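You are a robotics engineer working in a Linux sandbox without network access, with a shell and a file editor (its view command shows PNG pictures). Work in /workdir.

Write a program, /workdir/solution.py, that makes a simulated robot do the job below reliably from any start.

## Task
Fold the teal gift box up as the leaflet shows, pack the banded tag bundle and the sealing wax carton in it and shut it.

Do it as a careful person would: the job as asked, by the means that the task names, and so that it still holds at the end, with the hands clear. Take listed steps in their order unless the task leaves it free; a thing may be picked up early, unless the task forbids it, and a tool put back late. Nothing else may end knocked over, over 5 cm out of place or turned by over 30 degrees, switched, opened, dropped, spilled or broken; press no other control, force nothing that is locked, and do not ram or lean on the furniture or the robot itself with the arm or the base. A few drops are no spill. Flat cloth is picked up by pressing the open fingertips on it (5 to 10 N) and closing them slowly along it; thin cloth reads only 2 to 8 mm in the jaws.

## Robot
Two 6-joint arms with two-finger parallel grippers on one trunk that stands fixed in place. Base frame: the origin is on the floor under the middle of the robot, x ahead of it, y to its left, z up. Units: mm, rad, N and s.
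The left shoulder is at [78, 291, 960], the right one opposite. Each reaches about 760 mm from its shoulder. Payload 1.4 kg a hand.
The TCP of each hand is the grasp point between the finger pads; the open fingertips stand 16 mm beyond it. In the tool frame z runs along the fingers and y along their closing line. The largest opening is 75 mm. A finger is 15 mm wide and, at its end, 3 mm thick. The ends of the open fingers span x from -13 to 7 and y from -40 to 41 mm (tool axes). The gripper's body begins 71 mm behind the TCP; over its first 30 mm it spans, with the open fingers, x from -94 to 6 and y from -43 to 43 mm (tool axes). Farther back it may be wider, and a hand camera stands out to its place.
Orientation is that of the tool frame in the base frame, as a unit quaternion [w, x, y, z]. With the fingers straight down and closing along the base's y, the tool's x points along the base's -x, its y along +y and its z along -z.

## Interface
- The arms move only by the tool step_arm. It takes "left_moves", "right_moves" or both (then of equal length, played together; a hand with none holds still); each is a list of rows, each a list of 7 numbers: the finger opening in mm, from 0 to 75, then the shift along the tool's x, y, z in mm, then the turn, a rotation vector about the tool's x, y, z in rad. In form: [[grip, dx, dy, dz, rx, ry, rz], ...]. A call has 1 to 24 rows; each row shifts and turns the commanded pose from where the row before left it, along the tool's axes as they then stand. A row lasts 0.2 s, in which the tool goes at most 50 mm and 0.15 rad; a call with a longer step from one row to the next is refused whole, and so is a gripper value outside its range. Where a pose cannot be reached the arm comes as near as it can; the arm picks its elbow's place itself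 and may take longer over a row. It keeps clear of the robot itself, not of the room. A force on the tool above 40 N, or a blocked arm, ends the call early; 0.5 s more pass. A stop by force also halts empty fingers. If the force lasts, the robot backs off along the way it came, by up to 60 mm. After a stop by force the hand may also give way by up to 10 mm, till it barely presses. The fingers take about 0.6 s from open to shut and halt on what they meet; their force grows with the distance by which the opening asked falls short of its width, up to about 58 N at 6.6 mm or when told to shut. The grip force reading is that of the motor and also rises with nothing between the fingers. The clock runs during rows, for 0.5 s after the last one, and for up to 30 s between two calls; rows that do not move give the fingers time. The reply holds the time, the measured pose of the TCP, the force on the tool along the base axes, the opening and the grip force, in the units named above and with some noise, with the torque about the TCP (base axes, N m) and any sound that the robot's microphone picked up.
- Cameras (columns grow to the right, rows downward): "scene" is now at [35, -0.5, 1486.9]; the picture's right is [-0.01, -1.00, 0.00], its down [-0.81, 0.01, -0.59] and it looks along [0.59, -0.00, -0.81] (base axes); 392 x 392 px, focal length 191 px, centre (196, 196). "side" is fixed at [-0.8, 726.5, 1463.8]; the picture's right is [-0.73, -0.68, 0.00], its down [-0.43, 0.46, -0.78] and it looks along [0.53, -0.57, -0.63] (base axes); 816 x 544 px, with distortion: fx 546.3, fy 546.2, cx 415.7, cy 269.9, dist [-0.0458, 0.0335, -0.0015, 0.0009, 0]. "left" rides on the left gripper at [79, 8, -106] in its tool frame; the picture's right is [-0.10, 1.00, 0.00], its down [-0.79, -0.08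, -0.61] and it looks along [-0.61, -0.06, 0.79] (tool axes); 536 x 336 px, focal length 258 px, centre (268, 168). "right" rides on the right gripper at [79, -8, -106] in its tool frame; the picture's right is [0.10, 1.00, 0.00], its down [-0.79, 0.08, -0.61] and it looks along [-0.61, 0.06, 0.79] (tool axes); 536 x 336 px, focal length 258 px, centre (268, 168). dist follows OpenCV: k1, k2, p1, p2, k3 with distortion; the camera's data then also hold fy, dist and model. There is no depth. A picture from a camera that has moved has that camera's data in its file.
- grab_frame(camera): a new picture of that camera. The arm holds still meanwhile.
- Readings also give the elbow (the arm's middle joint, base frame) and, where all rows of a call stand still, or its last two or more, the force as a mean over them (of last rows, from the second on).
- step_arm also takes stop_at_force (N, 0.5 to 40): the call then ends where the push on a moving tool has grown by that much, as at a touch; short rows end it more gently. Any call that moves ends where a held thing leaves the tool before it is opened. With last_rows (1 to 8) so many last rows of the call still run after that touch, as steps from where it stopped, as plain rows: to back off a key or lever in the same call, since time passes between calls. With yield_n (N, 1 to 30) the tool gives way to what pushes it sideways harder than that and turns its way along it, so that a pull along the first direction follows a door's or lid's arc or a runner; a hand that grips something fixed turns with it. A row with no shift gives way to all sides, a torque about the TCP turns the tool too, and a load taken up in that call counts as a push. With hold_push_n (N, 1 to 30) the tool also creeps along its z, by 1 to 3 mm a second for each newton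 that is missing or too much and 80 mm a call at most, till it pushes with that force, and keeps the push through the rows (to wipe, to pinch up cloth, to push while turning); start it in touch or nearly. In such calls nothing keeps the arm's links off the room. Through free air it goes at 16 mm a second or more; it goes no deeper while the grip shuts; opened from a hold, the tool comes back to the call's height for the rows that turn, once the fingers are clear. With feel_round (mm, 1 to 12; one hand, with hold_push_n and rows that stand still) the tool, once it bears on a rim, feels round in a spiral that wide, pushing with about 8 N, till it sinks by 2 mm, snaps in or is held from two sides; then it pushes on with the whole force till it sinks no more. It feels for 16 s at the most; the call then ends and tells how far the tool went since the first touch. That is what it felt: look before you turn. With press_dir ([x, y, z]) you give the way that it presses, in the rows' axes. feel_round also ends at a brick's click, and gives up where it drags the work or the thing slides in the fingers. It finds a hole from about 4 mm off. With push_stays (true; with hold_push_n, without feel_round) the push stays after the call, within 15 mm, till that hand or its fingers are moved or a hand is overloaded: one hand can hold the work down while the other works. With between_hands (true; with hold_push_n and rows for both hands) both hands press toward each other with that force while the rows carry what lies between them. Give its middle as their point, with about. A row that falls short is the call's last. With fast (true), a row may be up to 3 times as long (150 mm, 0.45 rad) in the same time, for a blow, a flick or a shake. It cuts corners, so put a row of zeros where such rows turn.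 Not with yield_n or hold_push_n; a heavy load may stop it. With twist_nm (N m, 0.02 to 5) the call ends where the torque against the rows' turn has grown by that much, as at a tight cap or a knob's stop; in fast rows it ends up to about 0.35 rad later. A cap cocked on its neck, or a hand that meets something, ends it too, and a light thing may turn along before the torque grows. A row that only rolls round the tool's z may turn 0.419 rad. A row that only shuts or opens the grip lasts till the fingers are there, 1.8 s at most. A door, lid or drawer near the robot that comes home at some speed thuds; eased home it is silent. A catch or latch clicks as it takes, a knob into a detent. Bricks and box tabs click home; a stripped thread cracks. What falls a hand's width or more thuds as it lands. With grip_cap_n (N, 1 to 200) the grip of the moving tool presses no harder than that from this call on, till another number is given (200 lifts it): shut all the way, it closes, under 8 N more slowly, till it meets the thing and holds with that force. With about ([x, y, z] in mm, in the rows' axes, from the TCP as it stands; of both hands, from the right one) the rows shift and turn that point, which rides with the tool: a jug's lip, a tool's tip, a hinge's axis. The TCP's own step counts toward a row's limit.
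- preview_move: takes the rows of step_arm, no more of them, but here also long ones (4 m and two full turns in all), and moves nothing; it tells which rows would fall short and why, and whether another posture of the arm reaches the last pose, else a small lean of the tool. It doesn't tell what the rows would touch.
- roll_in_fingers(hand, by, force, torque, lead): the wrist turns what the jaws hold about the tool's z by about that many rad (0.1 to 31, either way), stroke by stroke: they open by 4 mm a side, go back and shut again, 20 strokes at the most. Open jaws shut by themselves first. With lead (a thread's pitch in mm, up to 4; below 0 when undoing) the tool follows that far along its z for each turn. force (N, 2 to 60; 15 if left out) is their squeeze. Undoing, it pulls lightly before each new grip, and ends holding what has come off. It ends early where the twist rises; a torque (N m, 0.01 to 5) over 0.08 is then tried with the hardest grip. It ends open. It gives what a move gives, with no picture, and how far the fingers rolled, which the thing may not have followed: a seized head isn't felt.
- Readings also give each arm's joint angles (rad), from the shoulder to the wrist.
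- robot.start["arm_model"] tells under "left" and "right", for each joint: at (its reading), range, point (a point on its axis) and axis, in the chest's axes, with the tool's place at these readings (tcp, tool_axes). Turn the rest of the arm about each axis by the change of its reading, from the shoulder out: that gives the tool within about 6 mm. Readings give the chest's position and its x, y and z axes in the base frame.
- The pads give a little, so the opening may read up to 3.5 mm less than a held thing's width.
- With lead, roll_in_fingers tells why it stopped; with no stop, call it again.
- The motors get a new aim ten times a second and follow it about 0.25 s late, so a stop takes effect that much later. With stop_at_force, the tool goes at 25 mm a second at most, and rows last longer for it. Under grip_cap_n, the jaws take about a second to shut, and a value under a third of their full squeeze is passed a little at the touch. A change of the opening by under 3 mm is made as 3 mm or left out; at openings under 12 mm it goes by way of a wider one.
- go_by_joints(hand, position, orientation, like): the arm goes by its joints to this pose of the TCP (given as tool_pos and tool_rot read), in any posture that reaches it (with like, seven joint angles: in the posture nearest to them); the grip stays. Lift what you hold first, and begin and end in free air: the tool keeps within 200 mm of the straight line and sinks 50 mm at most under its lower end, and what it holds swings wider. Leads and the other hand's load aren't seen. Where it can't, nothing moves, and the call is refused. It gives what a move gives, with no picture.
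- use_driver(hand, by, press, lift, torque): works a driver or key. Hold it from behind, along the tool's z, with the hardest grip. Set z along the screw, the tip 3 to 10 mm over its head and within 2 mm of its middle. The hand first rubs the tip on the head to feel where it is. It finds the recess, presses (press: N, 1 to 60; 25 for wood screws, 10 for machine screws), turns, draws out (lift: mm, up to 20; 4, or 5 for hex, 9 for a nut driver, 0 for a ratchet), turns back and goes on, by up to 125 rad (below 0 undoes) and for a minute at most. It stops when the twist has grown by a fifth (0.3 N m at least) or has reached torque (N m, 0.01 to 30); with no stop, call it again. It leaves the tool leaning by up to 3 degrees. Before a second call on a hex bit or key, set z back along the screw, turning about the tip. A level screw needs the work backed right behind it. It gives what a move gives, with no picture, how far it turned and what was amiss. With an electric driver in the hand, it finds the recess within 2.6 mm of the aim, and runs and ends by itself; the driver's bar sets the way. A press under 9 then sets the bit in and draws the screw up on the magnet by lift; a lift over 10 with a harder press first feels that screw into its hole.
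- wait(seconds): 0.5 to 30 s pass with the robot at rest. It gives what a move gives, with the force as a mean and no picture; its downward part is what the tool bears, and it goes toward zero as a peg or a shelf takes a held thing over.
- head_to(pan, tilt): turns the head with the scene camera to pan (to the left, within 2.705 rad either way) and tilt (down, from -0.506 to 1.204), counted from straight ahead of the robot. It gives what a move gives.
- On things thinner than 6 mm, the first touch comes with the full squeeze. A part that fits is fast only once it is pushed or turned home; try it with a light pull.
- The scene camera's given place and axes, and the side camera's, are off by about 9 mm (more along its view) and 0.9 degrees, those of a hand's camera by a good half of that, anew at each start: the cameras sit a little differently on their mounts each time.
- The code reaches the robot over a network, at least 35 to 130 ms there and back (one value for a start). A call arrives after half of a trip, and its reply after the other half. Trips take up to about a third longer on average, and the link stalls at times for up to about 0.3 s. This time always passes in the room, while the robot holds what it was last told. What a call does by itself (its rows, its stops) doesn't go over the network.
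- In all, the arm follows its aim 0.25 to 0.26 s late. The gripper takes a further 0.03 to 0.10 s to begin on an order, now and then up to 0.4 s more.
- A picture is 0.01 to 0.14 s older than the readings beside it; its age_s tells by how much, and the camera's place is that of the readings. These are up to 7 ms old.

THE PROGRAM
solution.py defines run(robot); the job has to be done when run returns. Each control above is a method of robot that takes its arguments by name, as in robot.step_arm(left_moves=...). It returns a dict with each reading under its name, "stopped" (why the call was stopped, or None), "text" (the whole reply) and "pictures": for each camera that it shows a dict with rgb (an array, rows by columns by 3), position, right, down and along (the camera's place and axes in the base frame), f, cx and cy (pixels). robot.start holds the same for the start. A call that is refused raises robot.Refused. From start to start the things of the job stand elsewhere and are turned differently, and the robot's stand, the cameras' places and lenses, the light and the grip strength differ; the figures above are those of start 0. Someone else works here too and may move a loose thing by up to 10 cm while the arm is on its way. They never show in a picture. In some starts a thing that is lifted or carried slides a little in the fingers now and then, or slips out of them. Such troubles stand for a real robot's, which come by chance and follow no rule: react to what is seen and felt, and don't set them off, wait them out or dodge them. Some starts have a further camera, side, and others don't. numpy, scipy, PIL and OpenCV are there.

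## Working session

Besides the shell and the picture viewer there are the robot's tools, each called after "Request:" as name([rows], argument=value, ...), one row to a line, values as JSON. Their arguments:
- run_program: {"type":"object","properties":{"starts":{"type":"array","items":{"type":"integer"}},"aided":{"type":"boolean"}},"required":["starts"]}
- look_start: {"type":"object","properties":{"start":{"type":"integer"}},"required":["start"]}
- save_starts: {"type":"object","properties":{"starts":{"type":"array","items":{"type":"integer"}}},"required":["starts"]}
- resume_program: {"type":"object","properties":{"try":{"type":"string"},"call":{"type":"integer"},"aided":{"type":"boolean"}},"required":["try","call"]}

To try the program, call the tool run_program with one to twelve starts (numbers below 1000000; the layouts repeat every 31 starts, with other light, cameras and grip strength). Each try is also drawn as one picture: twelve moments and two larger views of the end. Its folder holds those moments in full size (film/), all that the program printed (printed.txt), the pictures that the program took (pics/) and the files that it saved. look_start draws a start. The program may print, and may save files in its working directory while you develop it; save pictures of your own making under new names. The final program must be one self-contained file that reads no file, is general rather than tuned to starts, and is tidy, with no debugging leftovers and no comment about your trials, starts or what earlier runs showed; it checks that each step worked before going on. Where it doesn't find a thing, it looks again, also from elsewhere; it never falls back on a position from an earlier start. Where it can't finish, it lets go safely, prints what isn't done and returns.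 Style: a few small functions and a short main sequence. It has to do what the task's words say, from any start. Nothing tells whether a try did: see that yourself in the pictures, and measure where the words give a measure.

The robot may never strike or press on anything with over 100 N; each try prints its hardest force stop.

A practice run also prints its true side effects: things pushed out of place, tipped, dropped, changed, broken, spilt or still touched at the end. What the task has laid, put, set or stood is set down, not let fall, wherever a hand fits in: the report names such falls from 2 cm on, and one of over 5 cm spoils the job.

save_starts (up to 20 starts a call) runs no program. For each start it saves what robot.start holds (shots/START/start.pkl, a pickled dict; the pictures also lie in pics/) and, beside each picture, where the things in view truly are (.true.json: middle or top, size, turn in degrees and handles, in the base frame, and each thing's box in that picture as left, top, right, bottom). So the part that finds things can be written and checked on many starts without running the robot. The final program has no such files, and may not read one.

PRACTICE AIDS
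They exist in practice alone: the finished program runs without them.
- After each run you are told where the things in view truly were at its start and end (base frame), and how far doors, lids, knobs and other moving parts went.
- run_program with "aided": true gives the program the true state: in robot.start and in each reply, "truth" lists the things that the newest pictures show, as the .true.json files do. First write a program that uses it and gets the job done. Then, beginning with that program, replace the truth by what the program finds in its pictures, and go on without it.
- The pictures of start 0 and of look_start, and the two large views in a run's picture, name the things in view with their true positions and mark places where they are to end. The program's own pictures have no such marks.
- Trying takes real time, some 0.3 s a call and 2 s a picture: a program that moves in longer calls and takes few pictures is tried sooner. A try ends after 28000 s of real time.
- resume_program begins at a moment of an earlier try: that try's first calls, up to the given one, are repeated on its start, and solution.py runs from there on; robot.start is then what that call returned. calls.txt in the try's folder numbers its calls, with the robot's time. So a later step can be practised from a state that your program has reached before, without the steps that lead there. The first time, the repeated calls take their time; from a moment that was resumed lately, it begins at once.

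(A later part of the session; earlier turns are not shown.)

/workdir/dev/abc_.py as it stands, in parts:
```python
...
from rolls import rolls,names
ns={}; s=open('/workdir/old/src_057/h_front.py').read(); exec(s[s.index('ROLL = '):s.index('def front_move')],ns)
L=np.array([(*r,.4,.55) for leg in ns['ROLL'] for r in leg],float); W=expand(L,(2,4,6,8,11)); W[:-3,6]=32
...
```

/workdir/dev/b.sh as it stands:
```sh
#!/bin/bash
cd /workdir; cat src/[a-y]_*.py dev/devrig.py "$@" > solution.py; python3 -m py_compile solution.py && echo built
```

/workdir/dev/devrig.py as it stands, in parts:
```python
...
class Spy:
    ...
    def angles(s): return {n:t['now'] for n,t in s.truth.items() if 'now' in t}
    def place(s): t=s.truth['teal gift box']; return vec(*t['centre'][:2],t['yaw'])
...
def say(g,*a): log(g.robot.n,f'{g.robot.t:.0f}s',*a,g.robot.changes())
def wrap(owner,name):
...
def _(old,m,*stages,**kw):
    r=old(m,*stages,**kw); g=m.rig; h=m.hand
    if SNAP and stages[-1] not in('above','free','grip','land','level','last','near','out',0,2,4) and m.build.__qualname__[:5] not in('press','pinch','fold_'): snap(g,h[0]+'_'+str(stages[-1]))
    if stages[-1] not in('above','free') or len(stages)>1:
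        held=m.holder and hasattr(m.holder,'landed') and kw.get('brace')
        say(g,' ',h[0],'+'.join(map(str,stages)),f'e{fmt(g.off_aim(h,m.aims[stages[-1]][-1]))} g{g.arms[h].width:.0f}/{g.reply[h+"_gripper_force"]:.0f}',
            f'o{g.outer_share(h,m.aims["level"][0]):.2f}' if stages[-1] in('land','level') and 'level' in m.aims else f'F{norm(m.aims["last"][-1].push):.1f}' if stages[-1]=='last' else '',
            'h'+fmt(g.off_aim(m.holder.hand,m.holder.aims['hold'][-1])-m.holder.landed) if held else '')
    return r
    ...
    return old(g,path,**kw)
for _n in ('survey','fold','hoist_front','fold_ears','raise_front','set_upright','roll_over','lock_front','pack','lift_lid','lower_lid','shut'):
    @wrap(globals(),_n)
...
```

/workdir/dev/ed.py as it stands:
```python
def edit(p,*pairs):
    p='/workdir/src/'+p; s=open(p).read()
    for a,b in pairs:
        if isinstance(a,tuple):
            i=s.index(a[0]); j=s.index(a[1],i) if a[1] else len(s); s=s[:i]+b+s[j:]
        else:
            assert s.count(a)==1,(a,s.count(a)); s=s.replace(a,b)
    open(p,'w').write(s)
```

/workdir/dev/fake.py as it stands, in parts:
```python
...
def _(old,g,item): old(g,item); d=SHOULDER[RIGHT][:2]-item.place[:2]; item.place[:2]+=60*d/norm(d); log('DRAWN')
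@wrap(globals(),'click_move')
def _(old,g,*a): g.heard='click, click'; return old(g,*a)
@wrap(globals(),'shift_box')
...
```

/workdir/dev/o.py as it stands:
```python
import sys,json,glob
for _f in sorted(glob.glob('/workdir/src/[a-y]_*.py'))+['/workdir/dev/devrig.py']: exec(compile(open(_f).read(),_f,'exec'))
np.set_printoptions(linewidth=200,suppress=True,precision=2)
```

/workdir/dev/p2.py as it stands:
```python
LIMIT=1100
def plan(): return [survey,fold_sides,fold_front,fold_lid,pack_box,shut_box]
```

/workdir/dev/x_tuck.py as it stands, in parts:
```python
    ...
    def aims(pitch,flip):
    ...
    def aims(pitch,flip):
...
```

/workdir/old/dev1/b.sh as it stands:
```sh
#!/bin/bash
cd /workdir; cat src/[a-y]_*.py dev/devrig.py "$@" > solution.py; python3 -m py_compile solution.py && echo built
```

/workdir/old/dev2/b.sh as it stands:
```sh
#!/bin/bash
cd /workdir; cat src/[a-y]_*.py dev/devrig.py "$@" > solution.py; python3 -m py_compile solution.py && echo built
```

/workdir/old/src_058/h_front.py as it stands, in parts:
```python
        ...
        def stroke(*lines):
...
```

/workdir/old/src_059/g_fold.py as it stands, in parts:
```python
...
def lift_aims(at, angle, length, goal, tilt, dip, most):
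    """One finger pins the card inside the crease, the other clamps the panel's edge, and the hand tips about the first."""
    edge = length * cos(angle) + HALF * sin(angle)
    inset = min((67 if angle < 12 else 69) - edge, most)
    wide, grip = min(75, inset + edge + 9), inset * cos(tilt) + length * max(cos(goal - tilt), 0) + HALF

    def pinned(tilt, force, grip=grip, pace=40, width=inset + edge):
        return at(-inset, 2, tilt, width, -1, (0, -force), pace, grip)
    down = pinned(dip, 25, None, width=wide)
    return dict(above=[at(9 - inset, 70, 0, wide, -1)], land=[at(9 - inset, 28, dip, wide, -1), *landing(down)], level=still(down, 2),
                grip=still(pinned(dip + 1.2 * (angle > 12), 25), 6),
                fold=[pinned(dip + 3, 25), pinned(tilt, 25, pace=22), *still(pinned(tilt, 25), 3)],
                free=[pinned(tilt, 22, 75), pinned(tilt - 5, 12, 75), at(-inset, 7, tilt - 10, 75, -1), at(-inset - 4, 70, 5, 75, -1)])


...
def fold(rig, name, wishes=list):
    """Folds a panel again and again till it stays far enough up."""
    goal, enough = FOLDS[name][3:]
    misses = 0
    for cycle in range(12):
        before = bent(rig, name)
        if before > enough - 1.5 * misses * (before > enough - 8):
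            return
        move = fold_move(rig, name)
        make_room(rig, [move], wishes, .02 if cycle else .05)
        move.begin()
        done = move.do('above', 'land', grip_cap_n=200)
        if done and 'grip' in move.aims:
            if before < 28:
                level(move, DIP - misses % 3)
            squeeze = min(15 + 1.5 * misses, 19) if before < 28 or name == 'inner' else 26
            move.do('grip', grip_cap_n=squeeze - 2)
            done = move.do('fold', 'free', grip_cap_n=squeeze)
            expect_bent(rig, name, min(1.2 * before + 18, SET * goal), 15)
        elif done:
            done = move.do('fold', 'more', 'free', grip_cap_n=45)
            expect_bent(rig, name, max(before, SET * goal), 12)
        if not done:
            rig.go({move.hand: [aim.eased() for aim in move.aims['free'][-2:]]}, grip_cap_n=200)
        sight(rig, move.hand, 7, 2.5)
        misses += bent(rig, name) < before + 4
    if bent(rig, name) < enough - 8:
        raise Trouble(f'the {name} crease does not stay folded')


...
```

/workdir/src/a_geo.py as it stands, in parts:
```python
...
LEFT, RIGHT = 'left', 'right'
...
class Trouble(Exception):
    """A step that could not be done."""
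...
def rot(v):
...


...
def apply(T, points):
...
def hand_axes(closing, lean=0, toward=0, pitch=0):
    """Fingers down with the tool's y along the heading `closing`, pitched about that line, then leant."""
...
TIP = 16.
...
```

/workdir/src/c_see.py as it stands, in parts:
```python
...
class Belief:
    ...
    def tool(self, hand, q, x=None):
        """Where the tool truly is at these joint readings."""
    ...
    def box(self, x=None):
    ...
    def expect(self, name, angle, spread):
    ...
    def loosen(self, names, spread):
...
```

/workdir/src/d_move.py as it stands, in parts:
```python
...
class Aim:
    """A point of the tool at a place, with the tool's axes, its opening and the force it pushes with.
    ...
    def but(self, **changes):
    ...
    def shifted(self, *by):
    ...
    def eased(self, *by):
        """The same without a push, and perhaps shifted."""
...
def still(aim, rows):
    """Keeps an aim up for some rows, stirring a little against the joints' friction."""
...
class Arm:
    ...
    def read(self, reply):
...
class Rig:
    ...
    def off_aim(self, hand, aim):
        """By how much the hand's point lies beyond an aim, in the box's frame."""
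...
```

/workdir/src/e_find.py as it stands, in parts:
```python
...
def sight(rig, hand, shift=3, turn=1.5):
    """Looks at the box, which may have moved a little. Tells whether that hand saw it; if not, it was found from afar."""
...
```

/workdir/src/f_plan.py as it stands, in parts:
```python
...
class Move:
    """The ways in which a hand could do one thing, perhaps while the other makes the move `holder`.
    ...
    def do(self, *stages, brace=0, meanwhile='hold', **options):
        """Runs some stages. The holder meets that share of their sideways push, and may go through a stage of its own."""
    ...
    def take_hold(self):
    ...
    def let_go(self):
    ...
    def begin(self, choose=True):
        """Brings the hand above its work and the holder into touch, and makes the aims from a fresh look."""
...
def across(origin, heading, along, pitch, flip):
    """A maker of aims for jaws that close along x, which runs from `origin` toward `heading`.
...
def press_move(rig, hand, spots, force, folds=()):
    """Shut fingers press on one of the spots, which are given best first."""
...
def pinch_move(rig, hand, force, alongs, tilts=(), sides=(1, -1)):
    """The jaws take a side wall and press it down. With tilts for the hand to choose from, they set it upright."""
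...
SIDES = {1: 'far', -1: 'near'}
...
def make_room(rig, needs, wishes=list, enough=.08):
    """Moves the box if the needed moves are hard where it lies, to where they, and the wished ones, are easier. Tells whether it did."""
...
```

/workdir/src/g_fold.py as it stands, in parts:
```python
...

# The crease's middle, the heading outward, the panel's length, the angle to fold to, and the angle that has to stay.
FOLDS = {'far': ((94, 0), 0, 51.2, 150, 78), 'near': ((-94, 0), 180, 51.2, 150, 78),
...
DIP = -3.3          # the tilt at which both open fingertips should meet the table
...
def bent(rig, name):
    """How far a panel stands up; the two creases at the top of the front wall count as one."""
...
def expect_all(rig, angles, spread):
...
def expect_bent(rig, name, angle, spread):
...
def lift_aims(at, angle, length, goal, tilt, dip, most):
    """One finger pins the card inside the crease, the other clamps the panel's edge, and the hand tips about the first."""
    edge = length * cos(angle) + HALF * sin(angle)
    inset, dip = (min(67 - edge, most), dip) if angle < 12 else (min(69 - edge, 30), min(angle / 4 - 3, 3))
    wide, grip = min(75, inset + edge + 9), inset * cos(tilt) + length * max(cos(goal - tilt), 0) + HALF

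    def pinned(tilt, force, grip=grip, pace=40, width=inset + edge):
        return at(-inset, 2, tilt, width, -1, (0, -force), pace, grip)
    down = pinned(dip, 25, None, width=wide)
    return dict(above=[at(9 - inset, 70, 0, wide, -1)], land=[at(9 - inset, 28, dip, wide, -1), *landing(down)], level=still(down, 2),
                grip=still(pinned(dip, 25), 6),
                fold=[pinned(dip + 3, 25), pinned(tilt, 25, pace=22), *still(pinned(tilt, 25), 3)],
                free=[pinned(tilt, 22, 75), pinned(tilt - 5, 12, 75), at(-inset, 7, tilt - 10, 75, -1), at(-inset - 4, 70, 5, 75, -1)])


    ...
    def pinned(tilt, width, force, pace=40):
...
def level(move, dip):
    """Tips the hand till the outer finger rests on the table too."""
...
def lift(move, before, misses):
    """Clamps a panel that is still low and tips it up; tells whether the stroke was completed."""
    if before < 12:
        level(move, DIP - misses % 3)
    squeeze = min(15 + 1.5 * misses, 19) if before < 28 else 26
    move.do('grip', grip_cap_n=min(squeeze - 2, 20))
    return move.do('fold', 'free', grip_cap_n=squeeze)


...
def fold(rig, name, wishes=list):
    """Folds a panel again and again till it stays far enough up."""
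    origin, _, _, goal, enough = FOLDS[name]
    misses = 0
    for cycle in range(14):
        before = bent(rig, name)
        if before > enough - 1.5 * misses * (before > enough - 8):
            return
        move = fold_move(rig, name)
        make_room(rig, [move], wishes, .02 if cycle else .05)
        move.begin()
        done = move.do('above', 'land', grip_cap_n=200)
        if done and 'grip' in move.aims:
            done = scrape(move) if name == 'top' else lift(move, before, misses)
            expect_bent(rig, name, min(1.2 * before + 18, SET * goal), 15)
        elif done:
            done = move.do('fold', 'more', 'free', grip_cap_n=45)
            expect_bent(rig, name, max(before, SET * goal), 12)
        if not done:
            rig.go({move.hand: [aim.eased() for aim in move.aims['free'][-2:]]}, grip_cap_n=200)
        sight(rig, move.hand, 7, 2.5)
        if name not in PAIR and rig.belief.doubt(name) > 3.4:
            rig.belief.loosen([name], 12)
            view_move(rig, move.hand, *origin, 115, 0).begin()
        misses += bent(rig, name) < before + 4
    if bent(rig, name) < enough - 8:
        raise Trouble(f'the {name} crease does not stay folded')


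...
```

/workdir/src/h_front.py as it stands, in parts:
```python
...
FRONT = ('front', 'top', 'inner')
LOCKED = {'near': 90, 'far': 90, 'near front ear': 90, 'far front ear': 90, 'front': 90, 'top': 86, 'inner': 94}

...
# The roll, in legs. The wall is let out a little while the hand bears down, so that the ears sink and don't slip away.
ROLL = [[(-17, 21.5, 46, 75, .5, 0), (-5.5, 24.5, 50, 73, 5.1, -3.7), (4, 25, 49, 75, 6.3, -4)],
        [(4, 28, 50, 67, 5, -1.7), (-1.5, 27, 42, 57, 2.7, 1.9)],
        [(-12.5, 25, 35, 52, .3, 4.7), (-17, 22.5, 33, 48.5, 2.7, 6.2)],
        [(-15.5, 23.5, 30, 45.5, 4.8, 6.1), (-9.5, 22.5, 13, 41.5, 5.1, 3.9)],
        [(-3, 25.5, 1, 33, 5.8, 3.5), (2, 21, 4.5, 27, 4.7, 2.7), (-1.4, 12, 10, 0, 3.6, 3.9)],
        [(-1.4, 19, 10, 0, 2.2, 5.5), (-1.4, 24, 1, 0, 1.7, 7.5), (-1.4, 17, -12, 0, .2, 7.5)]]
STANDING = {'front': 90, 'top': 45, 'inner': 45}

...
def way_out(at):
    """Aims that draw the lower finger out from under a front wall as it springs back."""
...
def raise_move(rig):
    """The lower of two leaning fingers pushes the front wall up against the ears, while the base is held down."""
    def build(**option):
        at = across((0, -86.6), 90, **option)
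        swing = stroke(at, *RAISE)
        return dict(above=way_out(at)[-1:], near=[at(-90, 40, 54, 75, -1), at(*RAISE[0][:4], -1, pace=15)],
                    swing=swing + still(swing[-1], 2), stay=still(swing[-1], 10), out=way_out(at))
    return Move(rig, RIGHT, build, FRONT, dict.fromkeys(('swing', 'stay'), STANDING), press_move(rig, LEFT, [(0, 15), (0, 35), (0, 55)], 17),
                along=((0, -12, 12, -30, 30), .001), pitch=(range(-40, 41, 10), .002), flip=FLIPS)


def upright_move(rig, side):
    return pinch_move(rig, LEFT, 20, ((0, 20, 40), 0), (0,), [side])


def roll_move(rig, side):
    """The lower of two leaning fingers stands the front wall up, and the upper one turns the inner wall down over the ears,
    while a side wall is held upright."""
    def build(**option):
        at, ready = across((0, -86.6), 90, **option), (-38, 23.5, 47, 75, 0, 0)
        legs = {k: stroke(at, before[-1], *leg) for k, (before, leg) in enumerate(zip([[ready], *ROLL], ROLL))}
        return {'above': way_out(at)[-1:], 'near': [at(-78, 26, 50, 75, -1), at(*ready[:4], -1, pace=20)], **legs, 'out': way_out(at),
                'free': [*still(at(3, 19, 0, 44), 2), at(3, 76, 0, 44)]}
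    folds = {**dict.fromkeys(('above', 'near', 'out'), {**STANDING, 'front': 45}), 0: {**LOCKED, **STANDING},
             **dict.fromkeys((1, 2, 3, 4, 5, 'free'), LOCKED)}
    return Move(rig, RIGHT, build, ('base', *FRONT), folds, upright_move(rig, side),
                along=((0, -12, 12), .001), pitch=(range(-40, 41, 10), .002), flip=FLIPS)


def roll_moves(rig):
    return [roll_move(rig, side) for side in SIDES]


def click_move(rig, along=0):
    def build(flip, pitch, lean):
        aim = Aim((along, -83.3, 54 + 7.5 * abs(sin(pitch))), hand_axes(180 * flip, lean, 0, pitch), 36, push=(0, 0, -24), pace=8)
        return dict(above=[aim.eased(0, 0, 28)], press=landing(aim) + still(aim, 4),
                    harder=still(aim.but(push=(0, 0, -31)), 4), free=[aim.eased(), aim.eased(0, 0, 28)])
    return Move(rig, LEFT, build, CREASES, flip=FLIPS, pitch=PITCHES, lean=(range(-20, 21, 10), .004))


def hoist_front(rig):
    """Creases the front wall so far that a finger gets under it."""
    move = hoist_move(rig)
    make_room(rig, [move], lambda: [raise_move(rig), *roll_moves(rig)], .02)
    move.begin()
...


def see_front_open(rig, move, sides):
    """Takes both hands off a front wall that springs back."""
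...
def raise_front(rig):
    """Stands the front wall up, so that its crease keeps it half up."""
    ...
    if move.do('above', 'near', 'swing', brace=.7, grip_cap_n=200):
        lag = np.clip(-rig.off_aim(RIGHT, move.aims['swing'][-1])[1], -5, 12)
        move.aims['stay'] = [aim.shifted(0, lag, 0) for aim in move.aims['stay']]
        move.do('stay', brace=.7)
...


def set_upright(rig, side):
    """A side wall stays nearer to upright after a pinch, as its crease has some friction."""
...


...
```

```bash
cd /workdir; python3 dev/foldseq.py 059 | cut -c1-230; python3 dev/foldseq.py 058 | cut -c1-230; sed -n '/== fold near/,+40p' runs/061_start11/log.txt | cut -c1-150
```

```text
0: /near > > L14(l15) L23(l15) L28(l15) L46(l15) O74(p-10) > O80 /far > L0 L10 L24 L34 > L62 O78 O82 /near >
2: /far > L23 L42 O70 O80 /near > L23 L40 O70 O79 /far >
3: /far L12 L27 L37 L62 O77 O81 /near > L21 L39 O66 O78 ! O78 /far >
4: /far L16 L32 L62 O76 O82 /near > L19(l8) L32(l8) L57(l8) O77 O82 /far >
5: /near > L20 L37 L62 O77 O82 /far L18 L31 L56 > O67 O79 /near >
9: /near L24 L45 O75 O81 /far L21 L42 O72 O80 /near >
13: /far L19 L36 L62 O77 O81 /near > L20(l8) L33(l8) L57(l8) O77 O82 /far >
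14: /near > L9(l15) L19(l15) L25(l15) L29(l15) L33(l15) L46(p10l15) > O71 O80(p10) /far > L16 L34 > L58 O77 O82 /near > O82 >
16: /near > L18(l8) L31(l8) ! L36(l8) L56(l8) O77 O82 /far > L24 L42 ! O42 ! O42 O72 > O81 /near >
20: /far L17 L30 L57 O75 O80 /near > L25 L48 O72 O80 /far >
23: /near > > L0(p20l15) L0(p30l15) L0(p30l15) > O0(p20) /far >
25: /near > > L14(l15) > L24(p10l15) > L31(l15) L51(l15) > > O76(p10) O82(p20) /far > L8 L23 L34 > L60 O76 O81 /near >
1:
3:
6:
7:
8:
10:
11:
14:
21:
23:
25:
27:
== fold near
  > fold_move l al0 pi0 fl0 le15 s0.01 c0.12 pair0.01
67 108s look l 115/132 d[-3 -4 0] E[1 10 1] W top:5/0 | 
68 112s   l above+land e[-5 4 -2] g74/0 o0.90  
69 113s   l grip e[-9 2 -4] g64/10   
70 118s   l fold+free e[0 2 -1] g75/0   near=14
71 118s look l 96/114 d[-1 -1 0] E[-0 11 1] W top:5/0 | 
  > fold_move l al0 pi0 fl0 le15 s0.02 c0.12 pair0.02
72 123s   l above+land e[-7 3 -4] g75/0 o-0.10  
73 125s   l grip e[-8 3 -4] g69/14   
74 129s   l fold+free e[-1 2 -2] g74/0   near=22 box[501 239 -2]
75 129s look l 88/109 d[-3 -2 0] E[1 12 1] W top:5/0 | 
  > fold_move l al0 pi0 fl0 le15 s0.02 c0.12 pair0.02
76 134s   l above+land e[-5 2 -4] g74/1 o0.01  
77 136s   l grip e[-7 3 -4] g70/10   near=23
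78 140s   l fold+free e[2 0 -3] g75/0   near=26
79 140s look l 92/106 d[-3 1 -0] E[1 10 1] W top:5/0 | 
  > fold_move l al0 pi0 fl0 le15 s0.02 c0.12 pair0.02
80 146s   l above+land e[-4 1 -4] g75/0 o-0.09  
81 148s   l grip e[-7 2 -4] g69/9   near=28 box[505 240 -2]
82 152s   l fold+free e[1 -1 -1] g74/0   
83 152s look l 92/102 d[-4 -1 0] E[1 11 1] W top:5/0 | 
  > fold_move l al0 pi0 fl0 le15 s0.02 c0.12 pair0.02
84 157s   l above+land e[-6 2 -4] g74/0 o-0.01  
85 159s   l grip e[-11 1 -4] g62/9   near=30 box[509 240 -2]
86 163s   l fold+free e[-0 2 -2] g75/0   near=29 box[515 242 -2]
87 163s look l 89/100 d[-7 -3 0] E[1 12 1] W top:5/0 | 
  > fold_move l al0 pi10 fl0 le15 s0.00 c0.14 pair0.00
88 168s   l above+land e[-3 3 -5] g75/0 o-0.07  
89 171s   l grip e[-11 3 -5] g61/10   near=32
90 175s   l fold+free e[0 -1 -3] g75/0   near=29 box[520 242 -2]
91 175s look l 64/71 d[-5 -0 -0] E[0 13 2] W top:5/0 | 
  > press_move l sp1 ro80 le5 to0 s0.13 c0.00 pair0.00
91 175s SHIFT [520 255 -0] -> [490 255 -0] 
92 180s   l above+down+hold e[-6 3 -3] g10/0   box[524 241 -1]
95 184s look l 160/180 d[-4 5 -0] E[0 10 1] W top:5/0 | box[493 238 -2]
  > fold_move l al0 pi0 fl0 le15 s0.02 c0.12 pair0.02
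99 187s look l 90/111 d[-1 0 -0] E[1 10 1] W top:5/0 | 
100 190s   l above+land e[-7 2 -3] g75/0 o-0.10  
101 192s   l grip e[-11 3 -4] g62/10   near=31
102 196s   l fold+free e[0 -1 -0] g75/0   near=29 box[500 239 -2]
```

```bash
cd /workdir; cat > /tmp/e1.py <<'EOF'
exec(open('/workdir/dev/ed.py').read())
edit('h_front.py',
 ("(-5.5, 24.5, 50, 73, 5.1, -3.7), (4, 25, 49, 75, 6.3, -4)]","(-5.5, 24.5, 50, 73, 5.1, -2.7), (4, 25, 49, 75, 6.3, -2.5)]"),
 ("(-1.4, 17, -12, 0, .2, 7.5)]]","(-1.4, 17, -6, 0, .2, 7.5)]]"),
 ("STANDING = {","# Presses on the wall's top: the hand's swing, which decides where the finger comes down, and the force.\nCLICKS = [(89, 26), (94, 30), (84, 30), (89, 33), (99, 30), (79, 30)]\nSTANDING = {"),
 ("press_move(rig, LEFT, [(0, 15), (0, 35), (0, 55)], 17)","press_move(rig, LEFT, [(0, 20), (0, 42), (-40, 42), (40, 42)], 21)"),
 (("def upright_move","def hoist_front"),'''def upright_move(rig, side):
    return pinch_move(rig, LEFT, 20, ((0, 20, 40), 0), (0,), [side])


def click_aims(u, v, swing, force):
    """The inner finger keeps the foot of the rolled wall out while the jaws open and the hand swings round it;
    then the other finger presses on the top of the wall."""
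    def at(swing, width, grip=None):
        return Aim((u - 5, v, 26), hand_axes(90, -6, 90, -36) @ rot((0, 0, -np.radians(swing))), width, (7, width / 2, TIP), (0, -8, 0), 20, grip)
    swung, outer = at(swing, 68), (0, -34, TIP)
    touch = swung.but(point=outer, place=(*apply(swung.tool(), outer)[:2], 55), pace=8)
    return dict(lean=still(at(0, 9, 0), 2), open=[at(0, width) for width in (15, 25, 40, 55, 68, 68)] + [at(45, 68)],
                press=[swung, swung, touch, *still(touch.but(push=(0, -8, -force)), 4)], up=[touch, swung],
                free=[swung.eased(0, 12, 4), swung.eased(0, 12, 58)])


def roll_move(rig):
    """The lower of two leaning fingers stands the front wall up, and the upper one turns the inner wall down over the ears,
    while the far side is held upright."""
    def build(along, pitch):
        at, ready = across((0, -86.6), 90, along, pitch, 0), (-38, 23.5, 47, 75, 0, 0)
        legs = {k: stroke(at, before[-1], *leg) for k, (before, leg) in enumerate(zip([[ready], *ROLL], ROLL))}
        return {'above': way_out(at)[-1:], 'near': [at(-78, 26, 50, 75, -1), at(*ready[:4], -1, pace=20)], **legs, 'out': way_out(at),
                **click_aims(-along, -79, *CLICKS[0])}
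    folds = {**dict.fromkeys(('above', 'near', 'out'), {**STANDING, 'front': 45}), 0: {**LOCKED, **STANDING},
             **dict.fromkeys((1, 2, 3, 4, 5, 'lean', 'open', 'press', 'up', 'free'), LOCKED)}
    return Move(rig, RIGHT, build, ('base', *FRONT), folds, upright_move(rig, 1), along=((0, -12, 12), .001), pitch=(range(-40, 21, 10), .001))


def roll_moves(rig):
    return [roll_move(rig), upright_move(rig, -1)]


'''),
 ("""        lag = np.clip(-rig.off_aim(RIGHT, move.aims['swing'][-1])[1], -5, 12)
        move.aims['stay'] = [aim.shifted(0, lag, 0) for aim in move.aims['stay']]""",
  """        lag = np.clip(-rig.off_aim(RIGHT, move.aims['swing'][-1]), (0, -5, -8), (0, 12, 4))
        move.aims['stay'] = [aim.shifted(*lag) for aim in move.aims['stay']]"""),
 (("def set_upright",None),'''def set_upright(rig):
    """The near side stays nearer to upright after a pinch, as its crease has some friction."""
    move = upright_move(rig, -1)
    move.begin()
    move.take_hold() and move.let_go()
    rig.belief.expect('near', 81, 3)


def roll_over(rig, move):
    """Turns the inner wall down, steering the soft arm by where its lower fingertip has got to; tells whether the jaws have shut on both walls."""
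    arm, trim, last = rig.arms[RIGHT], np.zeros(3), len(ROLL) - 1
    move.begin()
    move.do('above', 'near', grip_cap_n=32)
    planned = dict(move.aims)
    for leg in (*range(last), last, last, last):
        end = planned[leg][-1]
        move.aims[leg] = [aim.shifted(*trim) for aim in planned[leg]]
        move.do(leg, brace=.7, grip_cap_n=32 if leg < last else 200)
        off = rig.off_aim(RIGHT, end.but(point=(0, -arm.width / 2, TIP))) * (0, 1, 1)
        trim -= .62 * np.clip(off, -15, 15) * (leg < last)
        if end.place[2] + off[2] > 47 or leg == 4 and arm.width > 31 or leg == last and not 11.5 < arm.width < 22:
            break
    if 6 < arm.width < 14:
        return True
    move.aims['out'].insert(0, move.aims[leg][-1].eased().but(grip=min(arm.width + 20, 75)))
    see_front_open(rig, move, {'far': 82, 'near': 77})
    return False


def click_home(rig, move):
    """Presses on the top of the rolled wall till its tabs click into the base; tells whether they did."""
    u, v, _ = apply(inv(rig.belief.box()) @ rig.tool(RIGHT), (0, rig.arms[RIGHT].width / 2, TIP))
    move.aims.update(click_aims(u, v, *CLICKS[0]))
    move.do('lean', grip_cap_n=8)
    move.do('open', grip_cap_n=200)
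    for swing, force in CLICKS:
        if rig.heard.count('click') < 2:
            move.aims.update(click_aims(u, v, swing, force))
            move.do('press', 'up')
    move.let_go()
    move.holder.let_go()
    if 'click' in rig.heard:
        return True
    expect_all(rig, dict.fromkeys(('near', 'far', 'near front ear', 'far front ear'), 81), 4)
    rig.belief.expect('front', 50, 15)
    expect_bent(rig, 'top', 95, 15)
    sight(rig, RIGHT, 6, 3)
    return False


def lock_front(rig):
    rig.heard = ''
    for attempt in range(12):
        if rig.belief.angles()['front'] < 17 - attempt:
            hoist_front(rig)
        elif rig.belief.angles()['front'] < 37:
            raise_front(rig)
        else:
            make_room(rig, roll_moves(rig), enough=.04 - .01 * attempt)
            set_upright(rig)
            move = roll_move(rig)
            if roll_over(rig, move) and click_home(rig, move):
                expect_all(rig, LOCKED, 1)
                rig.belief.fixed = tuple(LOCKED)
                rig.belief.loosen(('near back ear', 'far back ear'), 9)
                return sight(rig, RIGHT, 6, 3)
    raise Trouble('the inner wall does not lock')
'''),
 ("'top': 86, 'inner': 94}","'top': 84, 'inner': 96}"))
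edit('g_fold.py',
 (("# The crease's middle","DIP ="),'''# The crease's middle, the heading outward, the panel's length, the angle to fold to, the angle that should stay, and the least that will do.
FOLDS = {'far': ((94, 0), 0, 51.2, 150, 78, 70), 'near': ((-94, 0), 180, 51.2, 150, 78, 70), 'inner': ((0, -144.3), -90, 47.7, 92, 33, 19),
         'top': ((0, -137.6), -90, 54.4, 168, 80, 54), 'flap': ((0, 300.6), 90, 42.4, 110, 55, 47),
         'far wing': ((89.6, 235), 0, 42.9, 168, 87, 79), 'near wing': ((-89.6, 235), 180, 42.9, 168, 87, 79)}
'''),
 ("inset, dip = (min(67 - edge, most), dip) if angle < 12 else (min(69 - edge, 30), min(angle / 4 - 3, 3))","inset = min(67 - edge, most) if angle < 12 else min(69 - edge, 30)"),
 ("grip=still(pinned(dip, 25), 6),","grip=still(pinned(dip + 1.2 * (angle > 12), 25), 6),"),
 ("""    if before < 12:
        level(move, DIP - misses % 3)
    squeeze = min(15 + 1.5 * misses, 19) if before < 28 else 26
""","""    if before < 28:
        level(move, DIP - misses % 3)
    squeeze = ((15, 17, 12, 19) if before < 28 else (26, 15, 20, 12))[misses % 4]
"""),
 ('''    """Folds a panel again and again till it stays far enough up."""
    origin, _, _, goal, enough = FOLDS[name]
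    misses = 0
''','''    """Folds a panel again and again till it stays far enough up. A side wall's last fold has to start from nearly there."""
    origin, _, _, goal, enough, least = FOLDS[name]
    misses, start = 0, bent(rig, name)
'''),
 ("if before > enough - 1.5 * misses * (before > enough - 8):","if before > np.interp(misses, (0, 4), (enough, least)) and (start > least or name not in SIDES.values()):"),
 ("""        misses += bent(rig, name) < before + 4
    if bent(rig, name) < enough - 8:""","""        misses, start = misses + (bent(rig, name) < before + 4), before * done
    if bent(rig, name) < least:"""))
EOF
python3 /tmp/e1.py; grep -n "'top': 8\|LOCKED" src/*.py | grep -v h_front; grep -n "ROLL\b" src/*.py | head -3
python3 - <<'EOF'
s=open('/workdir/dev/fake.py').read()
s=s.replace("""@wrap(globals(),'click_move')
def _(old,g,*a): g.heard='click, click'; return old(g,*a)""","""@wrap(globals(),'click_home')
def _(old,g,*a): g.heard='click'; return old(g,*a)""")
open('/workdir/dev/fake.py','w').write(s)
s=open('/workdir/dev/devrig.py').read()
s=s.replace("'roll_over','lock_front'","'roll_over','click_home','lock_front'").replace("'near','out',0,2,4)","'near','out',0,2,4,'lean','open','up')")
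open('/workdir/dev/devrig.py','w').write(s)
EOF
echo "LIMIT=1400
def plan(): return [survey,fold_sides,fold_front,fold_lid,pack_box,shut_box]" > dev/p2.py
bash dev/b.sh dev/p2.py; time python3 dev/fake.py 17; sed -n '/== set_upright/,/== fold flap/p' /tmp/fake_start17/log.txt | cut -c1-150; grep -n "GAP\|UNREACH\|Trace\|TROUBLE" /tmp/fake_start17/log.txt
```

```text
src/h_front.py:13:ROLL = [[(-17, 21.5, 46, 75, .5, 0), (-5.5, 24.5, 50, 73, 5.1, -2.7), (4, 25, 49, 75, 6.3, -2.5)],
src/h_front.py:79:        legs = {k: stroke(at, before[-1], *leg) for k, (before, leg) in enumerate(zip([[ready], *ROLL], ROLL))}
src/h_front.py:138:    arm, trim, last = rig.arms[RIGHT], np.zeros(3), len(ROLL) - 1
built
          ~~~^^^^^^^^^^
  File "/workdir/solution.py", line 1430, in fold
    move = fold_move(rig, name)
  File "/workdir/solution.py", line 1376, in fold_move
    origin, heading, length, goal, _ = FOLDS[name]
    ^^^^^^^^^^^^^^^^^^^^^^^^^^^^^^^^
ValueError: too many values to unpack (expected 5)

real 1 sim 34
11:Traceback (most recent call last):
real	0m1.294s
user	0m1.314s
sys	0m0.073s
```

```bash
cd /workdir; sed -i 's/    origin, heading, length, goal, _ = FOLDS\[name\]/    origin, heading, length, goal = FOLDS[name][:4]/' src/g_fold.py; grep -n "FOLDS" src/*.py | grep -v g_fold
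bash dev/b.sh dev/p2.py; time python3 dev/fake.py 17; sed -n '/== raise_front/,/== fold flap/p' /tmp/fake_start17/log.txt | cut -c1-150; grep -n "GAP\|UNREACH\|Trace\|TROUBLE" /tmp/fake_start17/log.txt
```

```text
built
real 65 sim 807
== raise_front
  > raise_move r al12 pi0 fl0 s0.11 c0.01 pair0.11
  > press_move l sp1 ro80 le20 to-35 s0.12 c0.01 pair0.00
187 397s   l above+down+hold e[0 0 0] g7/0   
188 402s   r above+near+swing e[0 0 0] g75/0  h[0 0 0] 
189 405s   r stay e[0 0 0] g75/0  h[0 0 0] 
190 406s   r out e[0 0 0] g75/0   
191 408s MARK raise_front 
  > pinch_move l si-1 al0 pi0 fl1 ti0 s0.13 c0.00 pair0.00
192 411s SHIFT [434 104 -17] -> [434 144 19] 
196 417s   l above+down e[0 0 0] g40/0   
197 419s   l grip e[0 0 0] g7/0   
198 420s   l hold e[0 0 0] g7/0   
== set_upright
  > pinch_move l si-1 al0 pi0 fl1 ti0 s0.14 c0.00 pair0.14
201 426s   l above+down e[0 0 0] g40/0   
202 428s   l grip e[0 0 0] g7/0   
203 429s   l hold e[0 0 0] g7/0   
204 431s MARK set_upright 
== roll_over
  > roll_move r al12 pi-20 s0.06 c0.04 pair0.04
  > pinch_move l si1 al40 pi-30 fl0 ti0 s0.07 c0.06 pair0.00
210 442s   l above+down e[0 0 0] g40/0   
211 444s   l grip e[0 0 0] g7/0   
212 445s   l hold e[0 0 0] g7/0   
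213 447s   r above+near e[0 0 0] g75/0   
214 449s   r 0 e[0 0 0] g75/0  h[0 0 0] 
215 451s   r 1 e[0 0 0] g57/0  h[0 0 0] 
216 453s   r 2 e[0 0 0] g48/0  h[0 0 0] 
217 455s   r 3 e[0 0 0] g42/0  h[0 0 0] 
218 457s   r 4 e[0 0 0] g7/0  h[0 0 0] 
219 460s   r 5 e[0 0 0] g7/0  h[0 0 0] 
219 460s MARK roll_over 
== click_home
220 461s   r lean e[0 0 0] g7/0   
221 465s   r open e[0 0 0] g68/0   
223 472s   r press+up e[0 0 0] g68/0   
224 477s   r press+up e[0 0 0] g68/0   
225 481s   r press+up e[0 0 0] g68/0   
226 486s   r press+up e[0 0 0] g68/0   
227 490s   r press+up e[0 0 0] g68/0   
228 495s   r press+up e[0 0 0] g68/0   
230 499s MARK click_home 
230 499s MARK lock_front 
== fold flap
real	1m6.008s
user	0m57.915s
sys	0m8.264s
```

```bash
cd /workdir; cat > dev/p6.py <<'EOF'
LIMIT=2000
STATE='/workdir/runs/061_start17/state277.pkl'
def rq(g):
    g.heard=''; move=roll_move(g); r=roll_over(g,move) and click_home(g,move); say(g,'RESULT',r,g.heard)
def plan(): return [rq]
EOF
bash dev/b.sh dev/p6.py
```

```text
built
```

Request:
resume_program(try="061_start17", call=277, aided=true)

```text
start 17: the program ran to its end; ended at 609 s after 26 calls; force stops 0; side effects: none; picture: runs/064_start17/film.png
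truly, at the start (base frame, mm): teal gift box middle [442.0, 141.0, 751.0], turned -17.0 degrees; banded tag bundle middle [632.0, -139.0, 764.0], turned 120.0 degrees; teal gift box inside top [443.0, 143.0, 753.0], turned -17.0 degrees; sealing wax carton middle [543.0, -184.0, 764.0], turned 113.0 degrees; teal gift box left side middle [328.0, 177.0, 751.0], turned to 0.0 degrees (shut 90.0, open 0.0); teal gift box left front ear middle [295.0, 70.0, 751.0], turned to -0.0 degrees (shut 90.0, open 0.0); teal gift box left back ear middle [362.0, 284.0, 751.0], turned to 0.0 degrees (shut 90.0, open 0.0); teal gift box front wall middle [409.0, 34.0, 751.0], turned to -0.0 degrees (shut 90.0, open 0.0); teal gift box wall top middle [400.0, 7.0, 751.0], turned to -0.0 degrees (shut 90.0, open 0.0); teal gift box back wall middle [476.0, 249.0, 751.0], turned to -0.0 degrees (shut 90.0, open 0.0); teal gift box inner wall middle [392.0, -20.0, 751.0], turned to -0.0 degrees (shut 90.0, open 0.0); teal gift box left lid wing middle [405.0, 387.0, 751.0], turned to 0.0 degrees (shut 90.0, open 0.0); teal gift box right side middle [557.0, 106.0, 751.0], turned to 0.0 degrees (shut 90.0, open 0.0); teal gift box right front ear middle [523.0, -2.0, 751.0], turned to -0.0 degrees (shut 90.0, open 0.0); teal gift box lid middle [508.0, 351.0, 751.0], turned to 0.0 degrees (shut 90.0, open 0.0); teal gift box right back ear middle [590.0, 212.0, 751.0], turned to 0.0 degrees (shut 90.0, open 0.0)
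truly, at the end (base frame, mm): teal gift box middle [429.0, 102.0, 752.0], turned 13.0 degrees; banded tag bundle middle [632.0, -139.0, 764.0], turned 120.0 degrees; teal gift box inside top [429.0, 103.0, 753.0], turned 13.0 degrees; sealing wax carton middle [543.0, -184.0, 764.0], turned 113.0 degrees; teal gift box wall top middle [448.0, 20.0, 803.0], turned to 78.7 degrees (shut 90.0, open 0.0); teal gift box right back ear middle [474.0, 199.0, 778.0], turned to 88.1 degrees (shut 90.0, open 0.0); teal gift box right side middle [521.0, 123.0, 777.0], turned to 88.6 degrees (shut 90.0, open 0.0); teal gift box inner wall middle [448.0, 24.0, 779.0], turned to 100.4 degrees (shut 90.0, open 0.0); teal gift box front wall middle [449.0, 17.0, 777.0], turned to 89.6 degrees (shut 90.0, open 0.0); teal gift box right front ear middle [512.0, 36.0, 778.0], turned to 89.6 degrees (shut 90.0, open 0.0); teal gift box left front ear middle [385.0, 6.0, 778.0], turned to 89.6 degrees (shut 90.0, open 0.0); teal gift box left side middle [337.0, 80.0, 777.0], turned to 88.8 degrees (shut 90.0, open 0.0); teal gift box back wall middle [404.0, 211.0, 752.0], turned to 0.0 degrees (shut 90.0, open 0.0); teal gift box left back ear middle [346.0, 168.0, 778.0], turned to 88.4 degrees (shut 90.0, open 0.0); teal gift box right lid wing middle [485.0, 343.0, 752.0], turned to 0.4 degrees (shut 90.0, open 0.0); teal gift box lid middle [379.0, 315.0, 752.0], turned to -0.0 degrees (shut 90.0, open 0.0)
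truly, parts that move: teal gift box left side turns from 90 (shut) to 0 (open) degrees: 0 at the start, 0 to 88.8 on the way, 88.8 at the end; teal gift box left front ear turns from 90 (shut) to 0 (open) degrees: -0 at the start, -0 to 100.8 on the way, 89.6 at the end; teal gift box left back ear turns from 90 (shut) to 0 (open) degrees: 0 at the start, 0 to 88.4 on the way, 88.4 at the end; teal gift box front wall turns from 90 (shut) to 0 (open) degrees: -0 at the start, -0 to 90.5 on the way, 89.6 at the end; teal gift box wall top turns from 90 (shut) to 0 (open) degrees: -0 at the start, -0 to 80.1 on the way, 78.7 at the end; teal gift box back wall turns from 90 (shut) to 0 (open) degrees: -0 at the start, -0 to 0.9 on the way, 0 at the end; teal gift box inner wall turns from 90 (shut) to 0 (open) degrees: -0 at the start, -0 to 111.6 on the way, 100.4 at the end; teal gift box left lid wing turns from 90 (shut) to 0 (open) degrees: 0 at the start, 0 to 0 on the way, 0 at the end
real 237 sim 608
```

```bash
cd /workdir; cat runs/064_start17/log.txt | cut -c1-170
```

```text
== roll_over
  > roll_move r al12 pi-20 s0.07 c0.04 pair0.03
  > pinch_move l si1 al40 pi-30 fl0 ti0 s0.06 c0.06 pair0.00
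282 568s look r 115/122 d[-0 0 1] E[-1 9 1] W top:39/28 inner:23/35 | near=82 nfe=78 nbe=88 front=43 top=28 inner=35 far=77 ffe=78 fbe=88
284 573s   l above+down e[-4 -3 -1] g40/0   
285 575s   l grip e[-6 -0 -5] g2/51   far=88 ffe=85 box[436 107 12]
286 576s   l hold e[-9 2 -10] g2/34   
287 576s look r 81/98 d[4 -2 0] E[3 11 1] W top:41/28 inner:22/35 far:79/89 ffe:79/85 | 
288 578s   r above+near e[0 -3 -0] g75/0   near=79 nfe=81 front=58 top=38 inner=46 ffe=87
289 581s   r 0 e[-6 5 7] g75/1  h[-3 -3 0] near=77 nfe=101 front=90 top=33 inner=43 far=90 ffe=90
291 582s   r 1 e[-6 10 4] g57/0  h[-3 -0 0] nfe=90 front=86 top=29 inner=54 box[432 111 10]
292 585s   r 2 e[-4 24 9] g49/2  h[-3 -0 0] near=79 nfe=88 front=84 inner=67
294 587s   r 3 e[-3 33 9] g42/0  h[-3 -2 0] near=84 nfe=93 front=90 top=42 inner=77
295 589s   r 4 e[-3 40 24] g19/24  h[-3 -1 -0] near=86 nfe=89 top=47 inner=109
297 592s   r 5 e[-2 34 23] g9/54  h[-5 2 -0] near=88 top=70 box[431 108 12]
297 592s MARK roll_over 
== click_home
298 594s   r lean e[4 -6 -6] g10/8   far=89 box[431 104 13]
299 598s   r open e[1 -12 -5] g68/2   top=68 inner=112 box[431 96 15]
   !300 heard: click, click
301 605s   r press+up e[-2 -14 -6] g68/1   top=80 inner=100
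303 608s MARK click_home box[429 102 13]
303 608s RESULT True click, click 
```

```bash
cd /workdir; cp -r src old/src_064; sed -n '/== fold_ears/,$p' runs/061_start23/log.txt | cut -c1-170 | tail -42; for s in 7 12; do echo "--- $s"; sed -n '/== shut/,$p' runs/061_start$s/log.txt | cut -c1-170 | grep -v "^  File\|^    " | head -40; done
```

```text
148 311s   l above+down e[1 1 1] g40/0   
149 314s   l grip e[0 0 -1] g2/34   far=85
150 315s   l hold e[0 1 -1] g2/33   
153 320s look l 94/99 d[-1 -1 -0]   | far=81 box[456 233 -96]
  > ear_move r fl0 ya-22 le-10 pi0 s0.06 c0.04 pair0.07
  > press_move l sp1 ro0 le5 to-35 s0.13 c0.00 pair0.00
158 329s look r 92/100 d[3 3 -2]   | 
160 334s   l above+down+hold e[0 -0 -3] g0/38   
161 334s look r 59/66 d[0 0 -0] E[-5 -3 -1]  | 
164 342s   r above+down+push+squeeze e[17 -27 -5] g38/0   front=-4 ffe=28 far=101 box[473 235 -91]
167 346s look r 106/120 d[10 -10 -2] E[-11 0 -1]  | front=-0 ffe=11 far=81 box[469 242 -95]
  > ear_move r fl1 ya-22 le-10 pi0 s-0.01 c0.06 pair0.02
  > press_move l sp1 ro0 le5 to-35 s0.13 c0.00 pair0.00
172 355s look r 85/88 d[2 -3 -2] E[-9 1 -1]  | 
174 361s   l above+down+hold e[0 -0 -4] g0/41   
175 361s look r 85/88 d[-0 -0 -0] E[-9 1 -1]  | 
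178 367s   r above+down+push+squeeze e[-3 -17 2] g38/0   ffe=114 far=78
   !179 right hand out of reac: row 7 (row 7: the arm would meet the other arm; short by 22.0 mm and 0.0 rad)
   !180 right hand out of reac: row 8 (row 8: the arm would meet the other arm; short by 27.0 mm and 0.0 rad)
   SURPRISE {'far': np.float64(66.8947477086878), 'ffe': np.float64(40.58137103291163)}
182 373s look r 78/83 d[-4 -2 0] E[-9 -1 -1]  | ffe=42 far=65
  > ear_move r fl1 ya-22 le-10 pi0 s0.01 c0.09 pair0.04
  > press_move l sp2 ro0 le5 to-35 s0.13 c0.01 pair0.00
186 379s look r 90/94 d[1 -2 -0] E[-8 -0 -1]  | 
189 384s   l above+down+hold e[-1 0 -3] g0/40   
190 384s look r 89/93 d[0 -0 -0] E[-7 -0 -1]  | 
193 390s   r above+down+push+squeeze e[-4 -2 0] g44/0   ffe=142 far=70
196 394s look r 97/100 d[-1 0 -0] E[-8 0 -1]  | ffe=79
  > pinch_move l si1 al0 pi0 fl1 ti0 s0.14 c0.00 pair0.00
197 406s SHIFT [462 242 -95] -> [432 242 -131] 
201 409s look l 104/114 d[1 -4 -0]   | 
202 410s   l above+down e[-6 6 -1] g40/0   
203 413s   l grip e[-8 2 -5] g2/36   far=79 box[467 247 -94]
204 414s   l hold e[-9 3 -5] g2/36   
207 419s look l 107/116 d[3 5 0]   | box[426 251 -129]
  > ear_move l fl0 ya22 le0 pi0 s0.11 c0.02 pair-0.25
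  > press_move r sp2 ro-80 le48 to0 s0.04 c0.03 pair0.00
211 423s look l 94/123 d[-1 -0 0]   | 
   !212 right hand out of reac: row 14 (row 14: the arm would meet the other arm; short by 29.0 mm and 0.035 rad
   !213 right hand out of reac: row 1 (row 1: the arm would meet the other arm; short by 56.0 mm and 0.07 rad)
   !214 right hand out of reac: row 1 (row 1: the arm would meet the other arm; short by 51.0 mm and 0.07 rad)
214 430s TROUBLE the right arm cannot get through 
--- 7
== shut
== lift_lid
  > lift_move l pi-20 fl0 s0.10 c0.04 pair0.09
  > pinch_move r si1 al-20 pi10 fl1 ti0 s0.10 c0.02 pair0.00
544 1079s look l 95/134 d[1 0 -0] E[-13 6 1] W top:86/78 inner:94/102 | 
546 1084s   r above+down e[5 -2 3] g40/0   
547 1088s   r grip e[5 -4 -2] g2/31   carton[389 76 761 71]
548 1089s   r hold e[3 -5 -4] g2/30   
549 1089s look l 72/109 d[-4 -0 0] E[-14 7 1] W top:86/78 inner:94/102 | 
551 1091s   l above+down e[1 0 -2] g36/0   
552 1094s   l grip e[0 -3 -2] g2/25   
554 1103s   l swing+free e[-2 1 -3] g40/0  h[1 -0 -0] back=18
Traceback (most recent call last):
TimeoutError

--- 12
== shut
== lift_lid
  > lift_move l pi-10 fl0 s0.11 c0.02 pair0.08
  > pinch_move r si1 al-20 pi20 fl1 ti0 s0.08 c0.04 pair0.00
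520 1072s look l 98/116 d[-1 1 -0] E[5 10 1] W near:85/89 top:87/81 inner:94/98 | 
523 1076s   r above+down e[2 5 1] g40/0   
524 1080s   r grip e[-0 4 -4] g2/29   
525 1081s   r hold e[-2 3 -5] g2/29   
526 1081s look l 86/103 d[-0 0 -0] E[5 9 2] W top:87/81 inner:94/98 | 
528 1082s   l above+down e[1 3 1] g36/0   
529 1086s   l grip e[-1 -1 0] g2/24   
531 1094s   l swing+free e[-1 0 0] g40/0  h[1 -0 0] back=17
533 1097s look l 110/119 d[0 -0 -0] E[5 10 2] W near:85/89 top:87/81 inner:94/98 | 
533 1097s MARK lift_lid 
== lower_lid
  > sweep_move l pi15 fl1 s0.11 c0.03 pair0.11
  > backstop r fl1 le45 to0 s0.13 c0.00 pair0.00
Traceback (most recent call last):
TimeoutError
```

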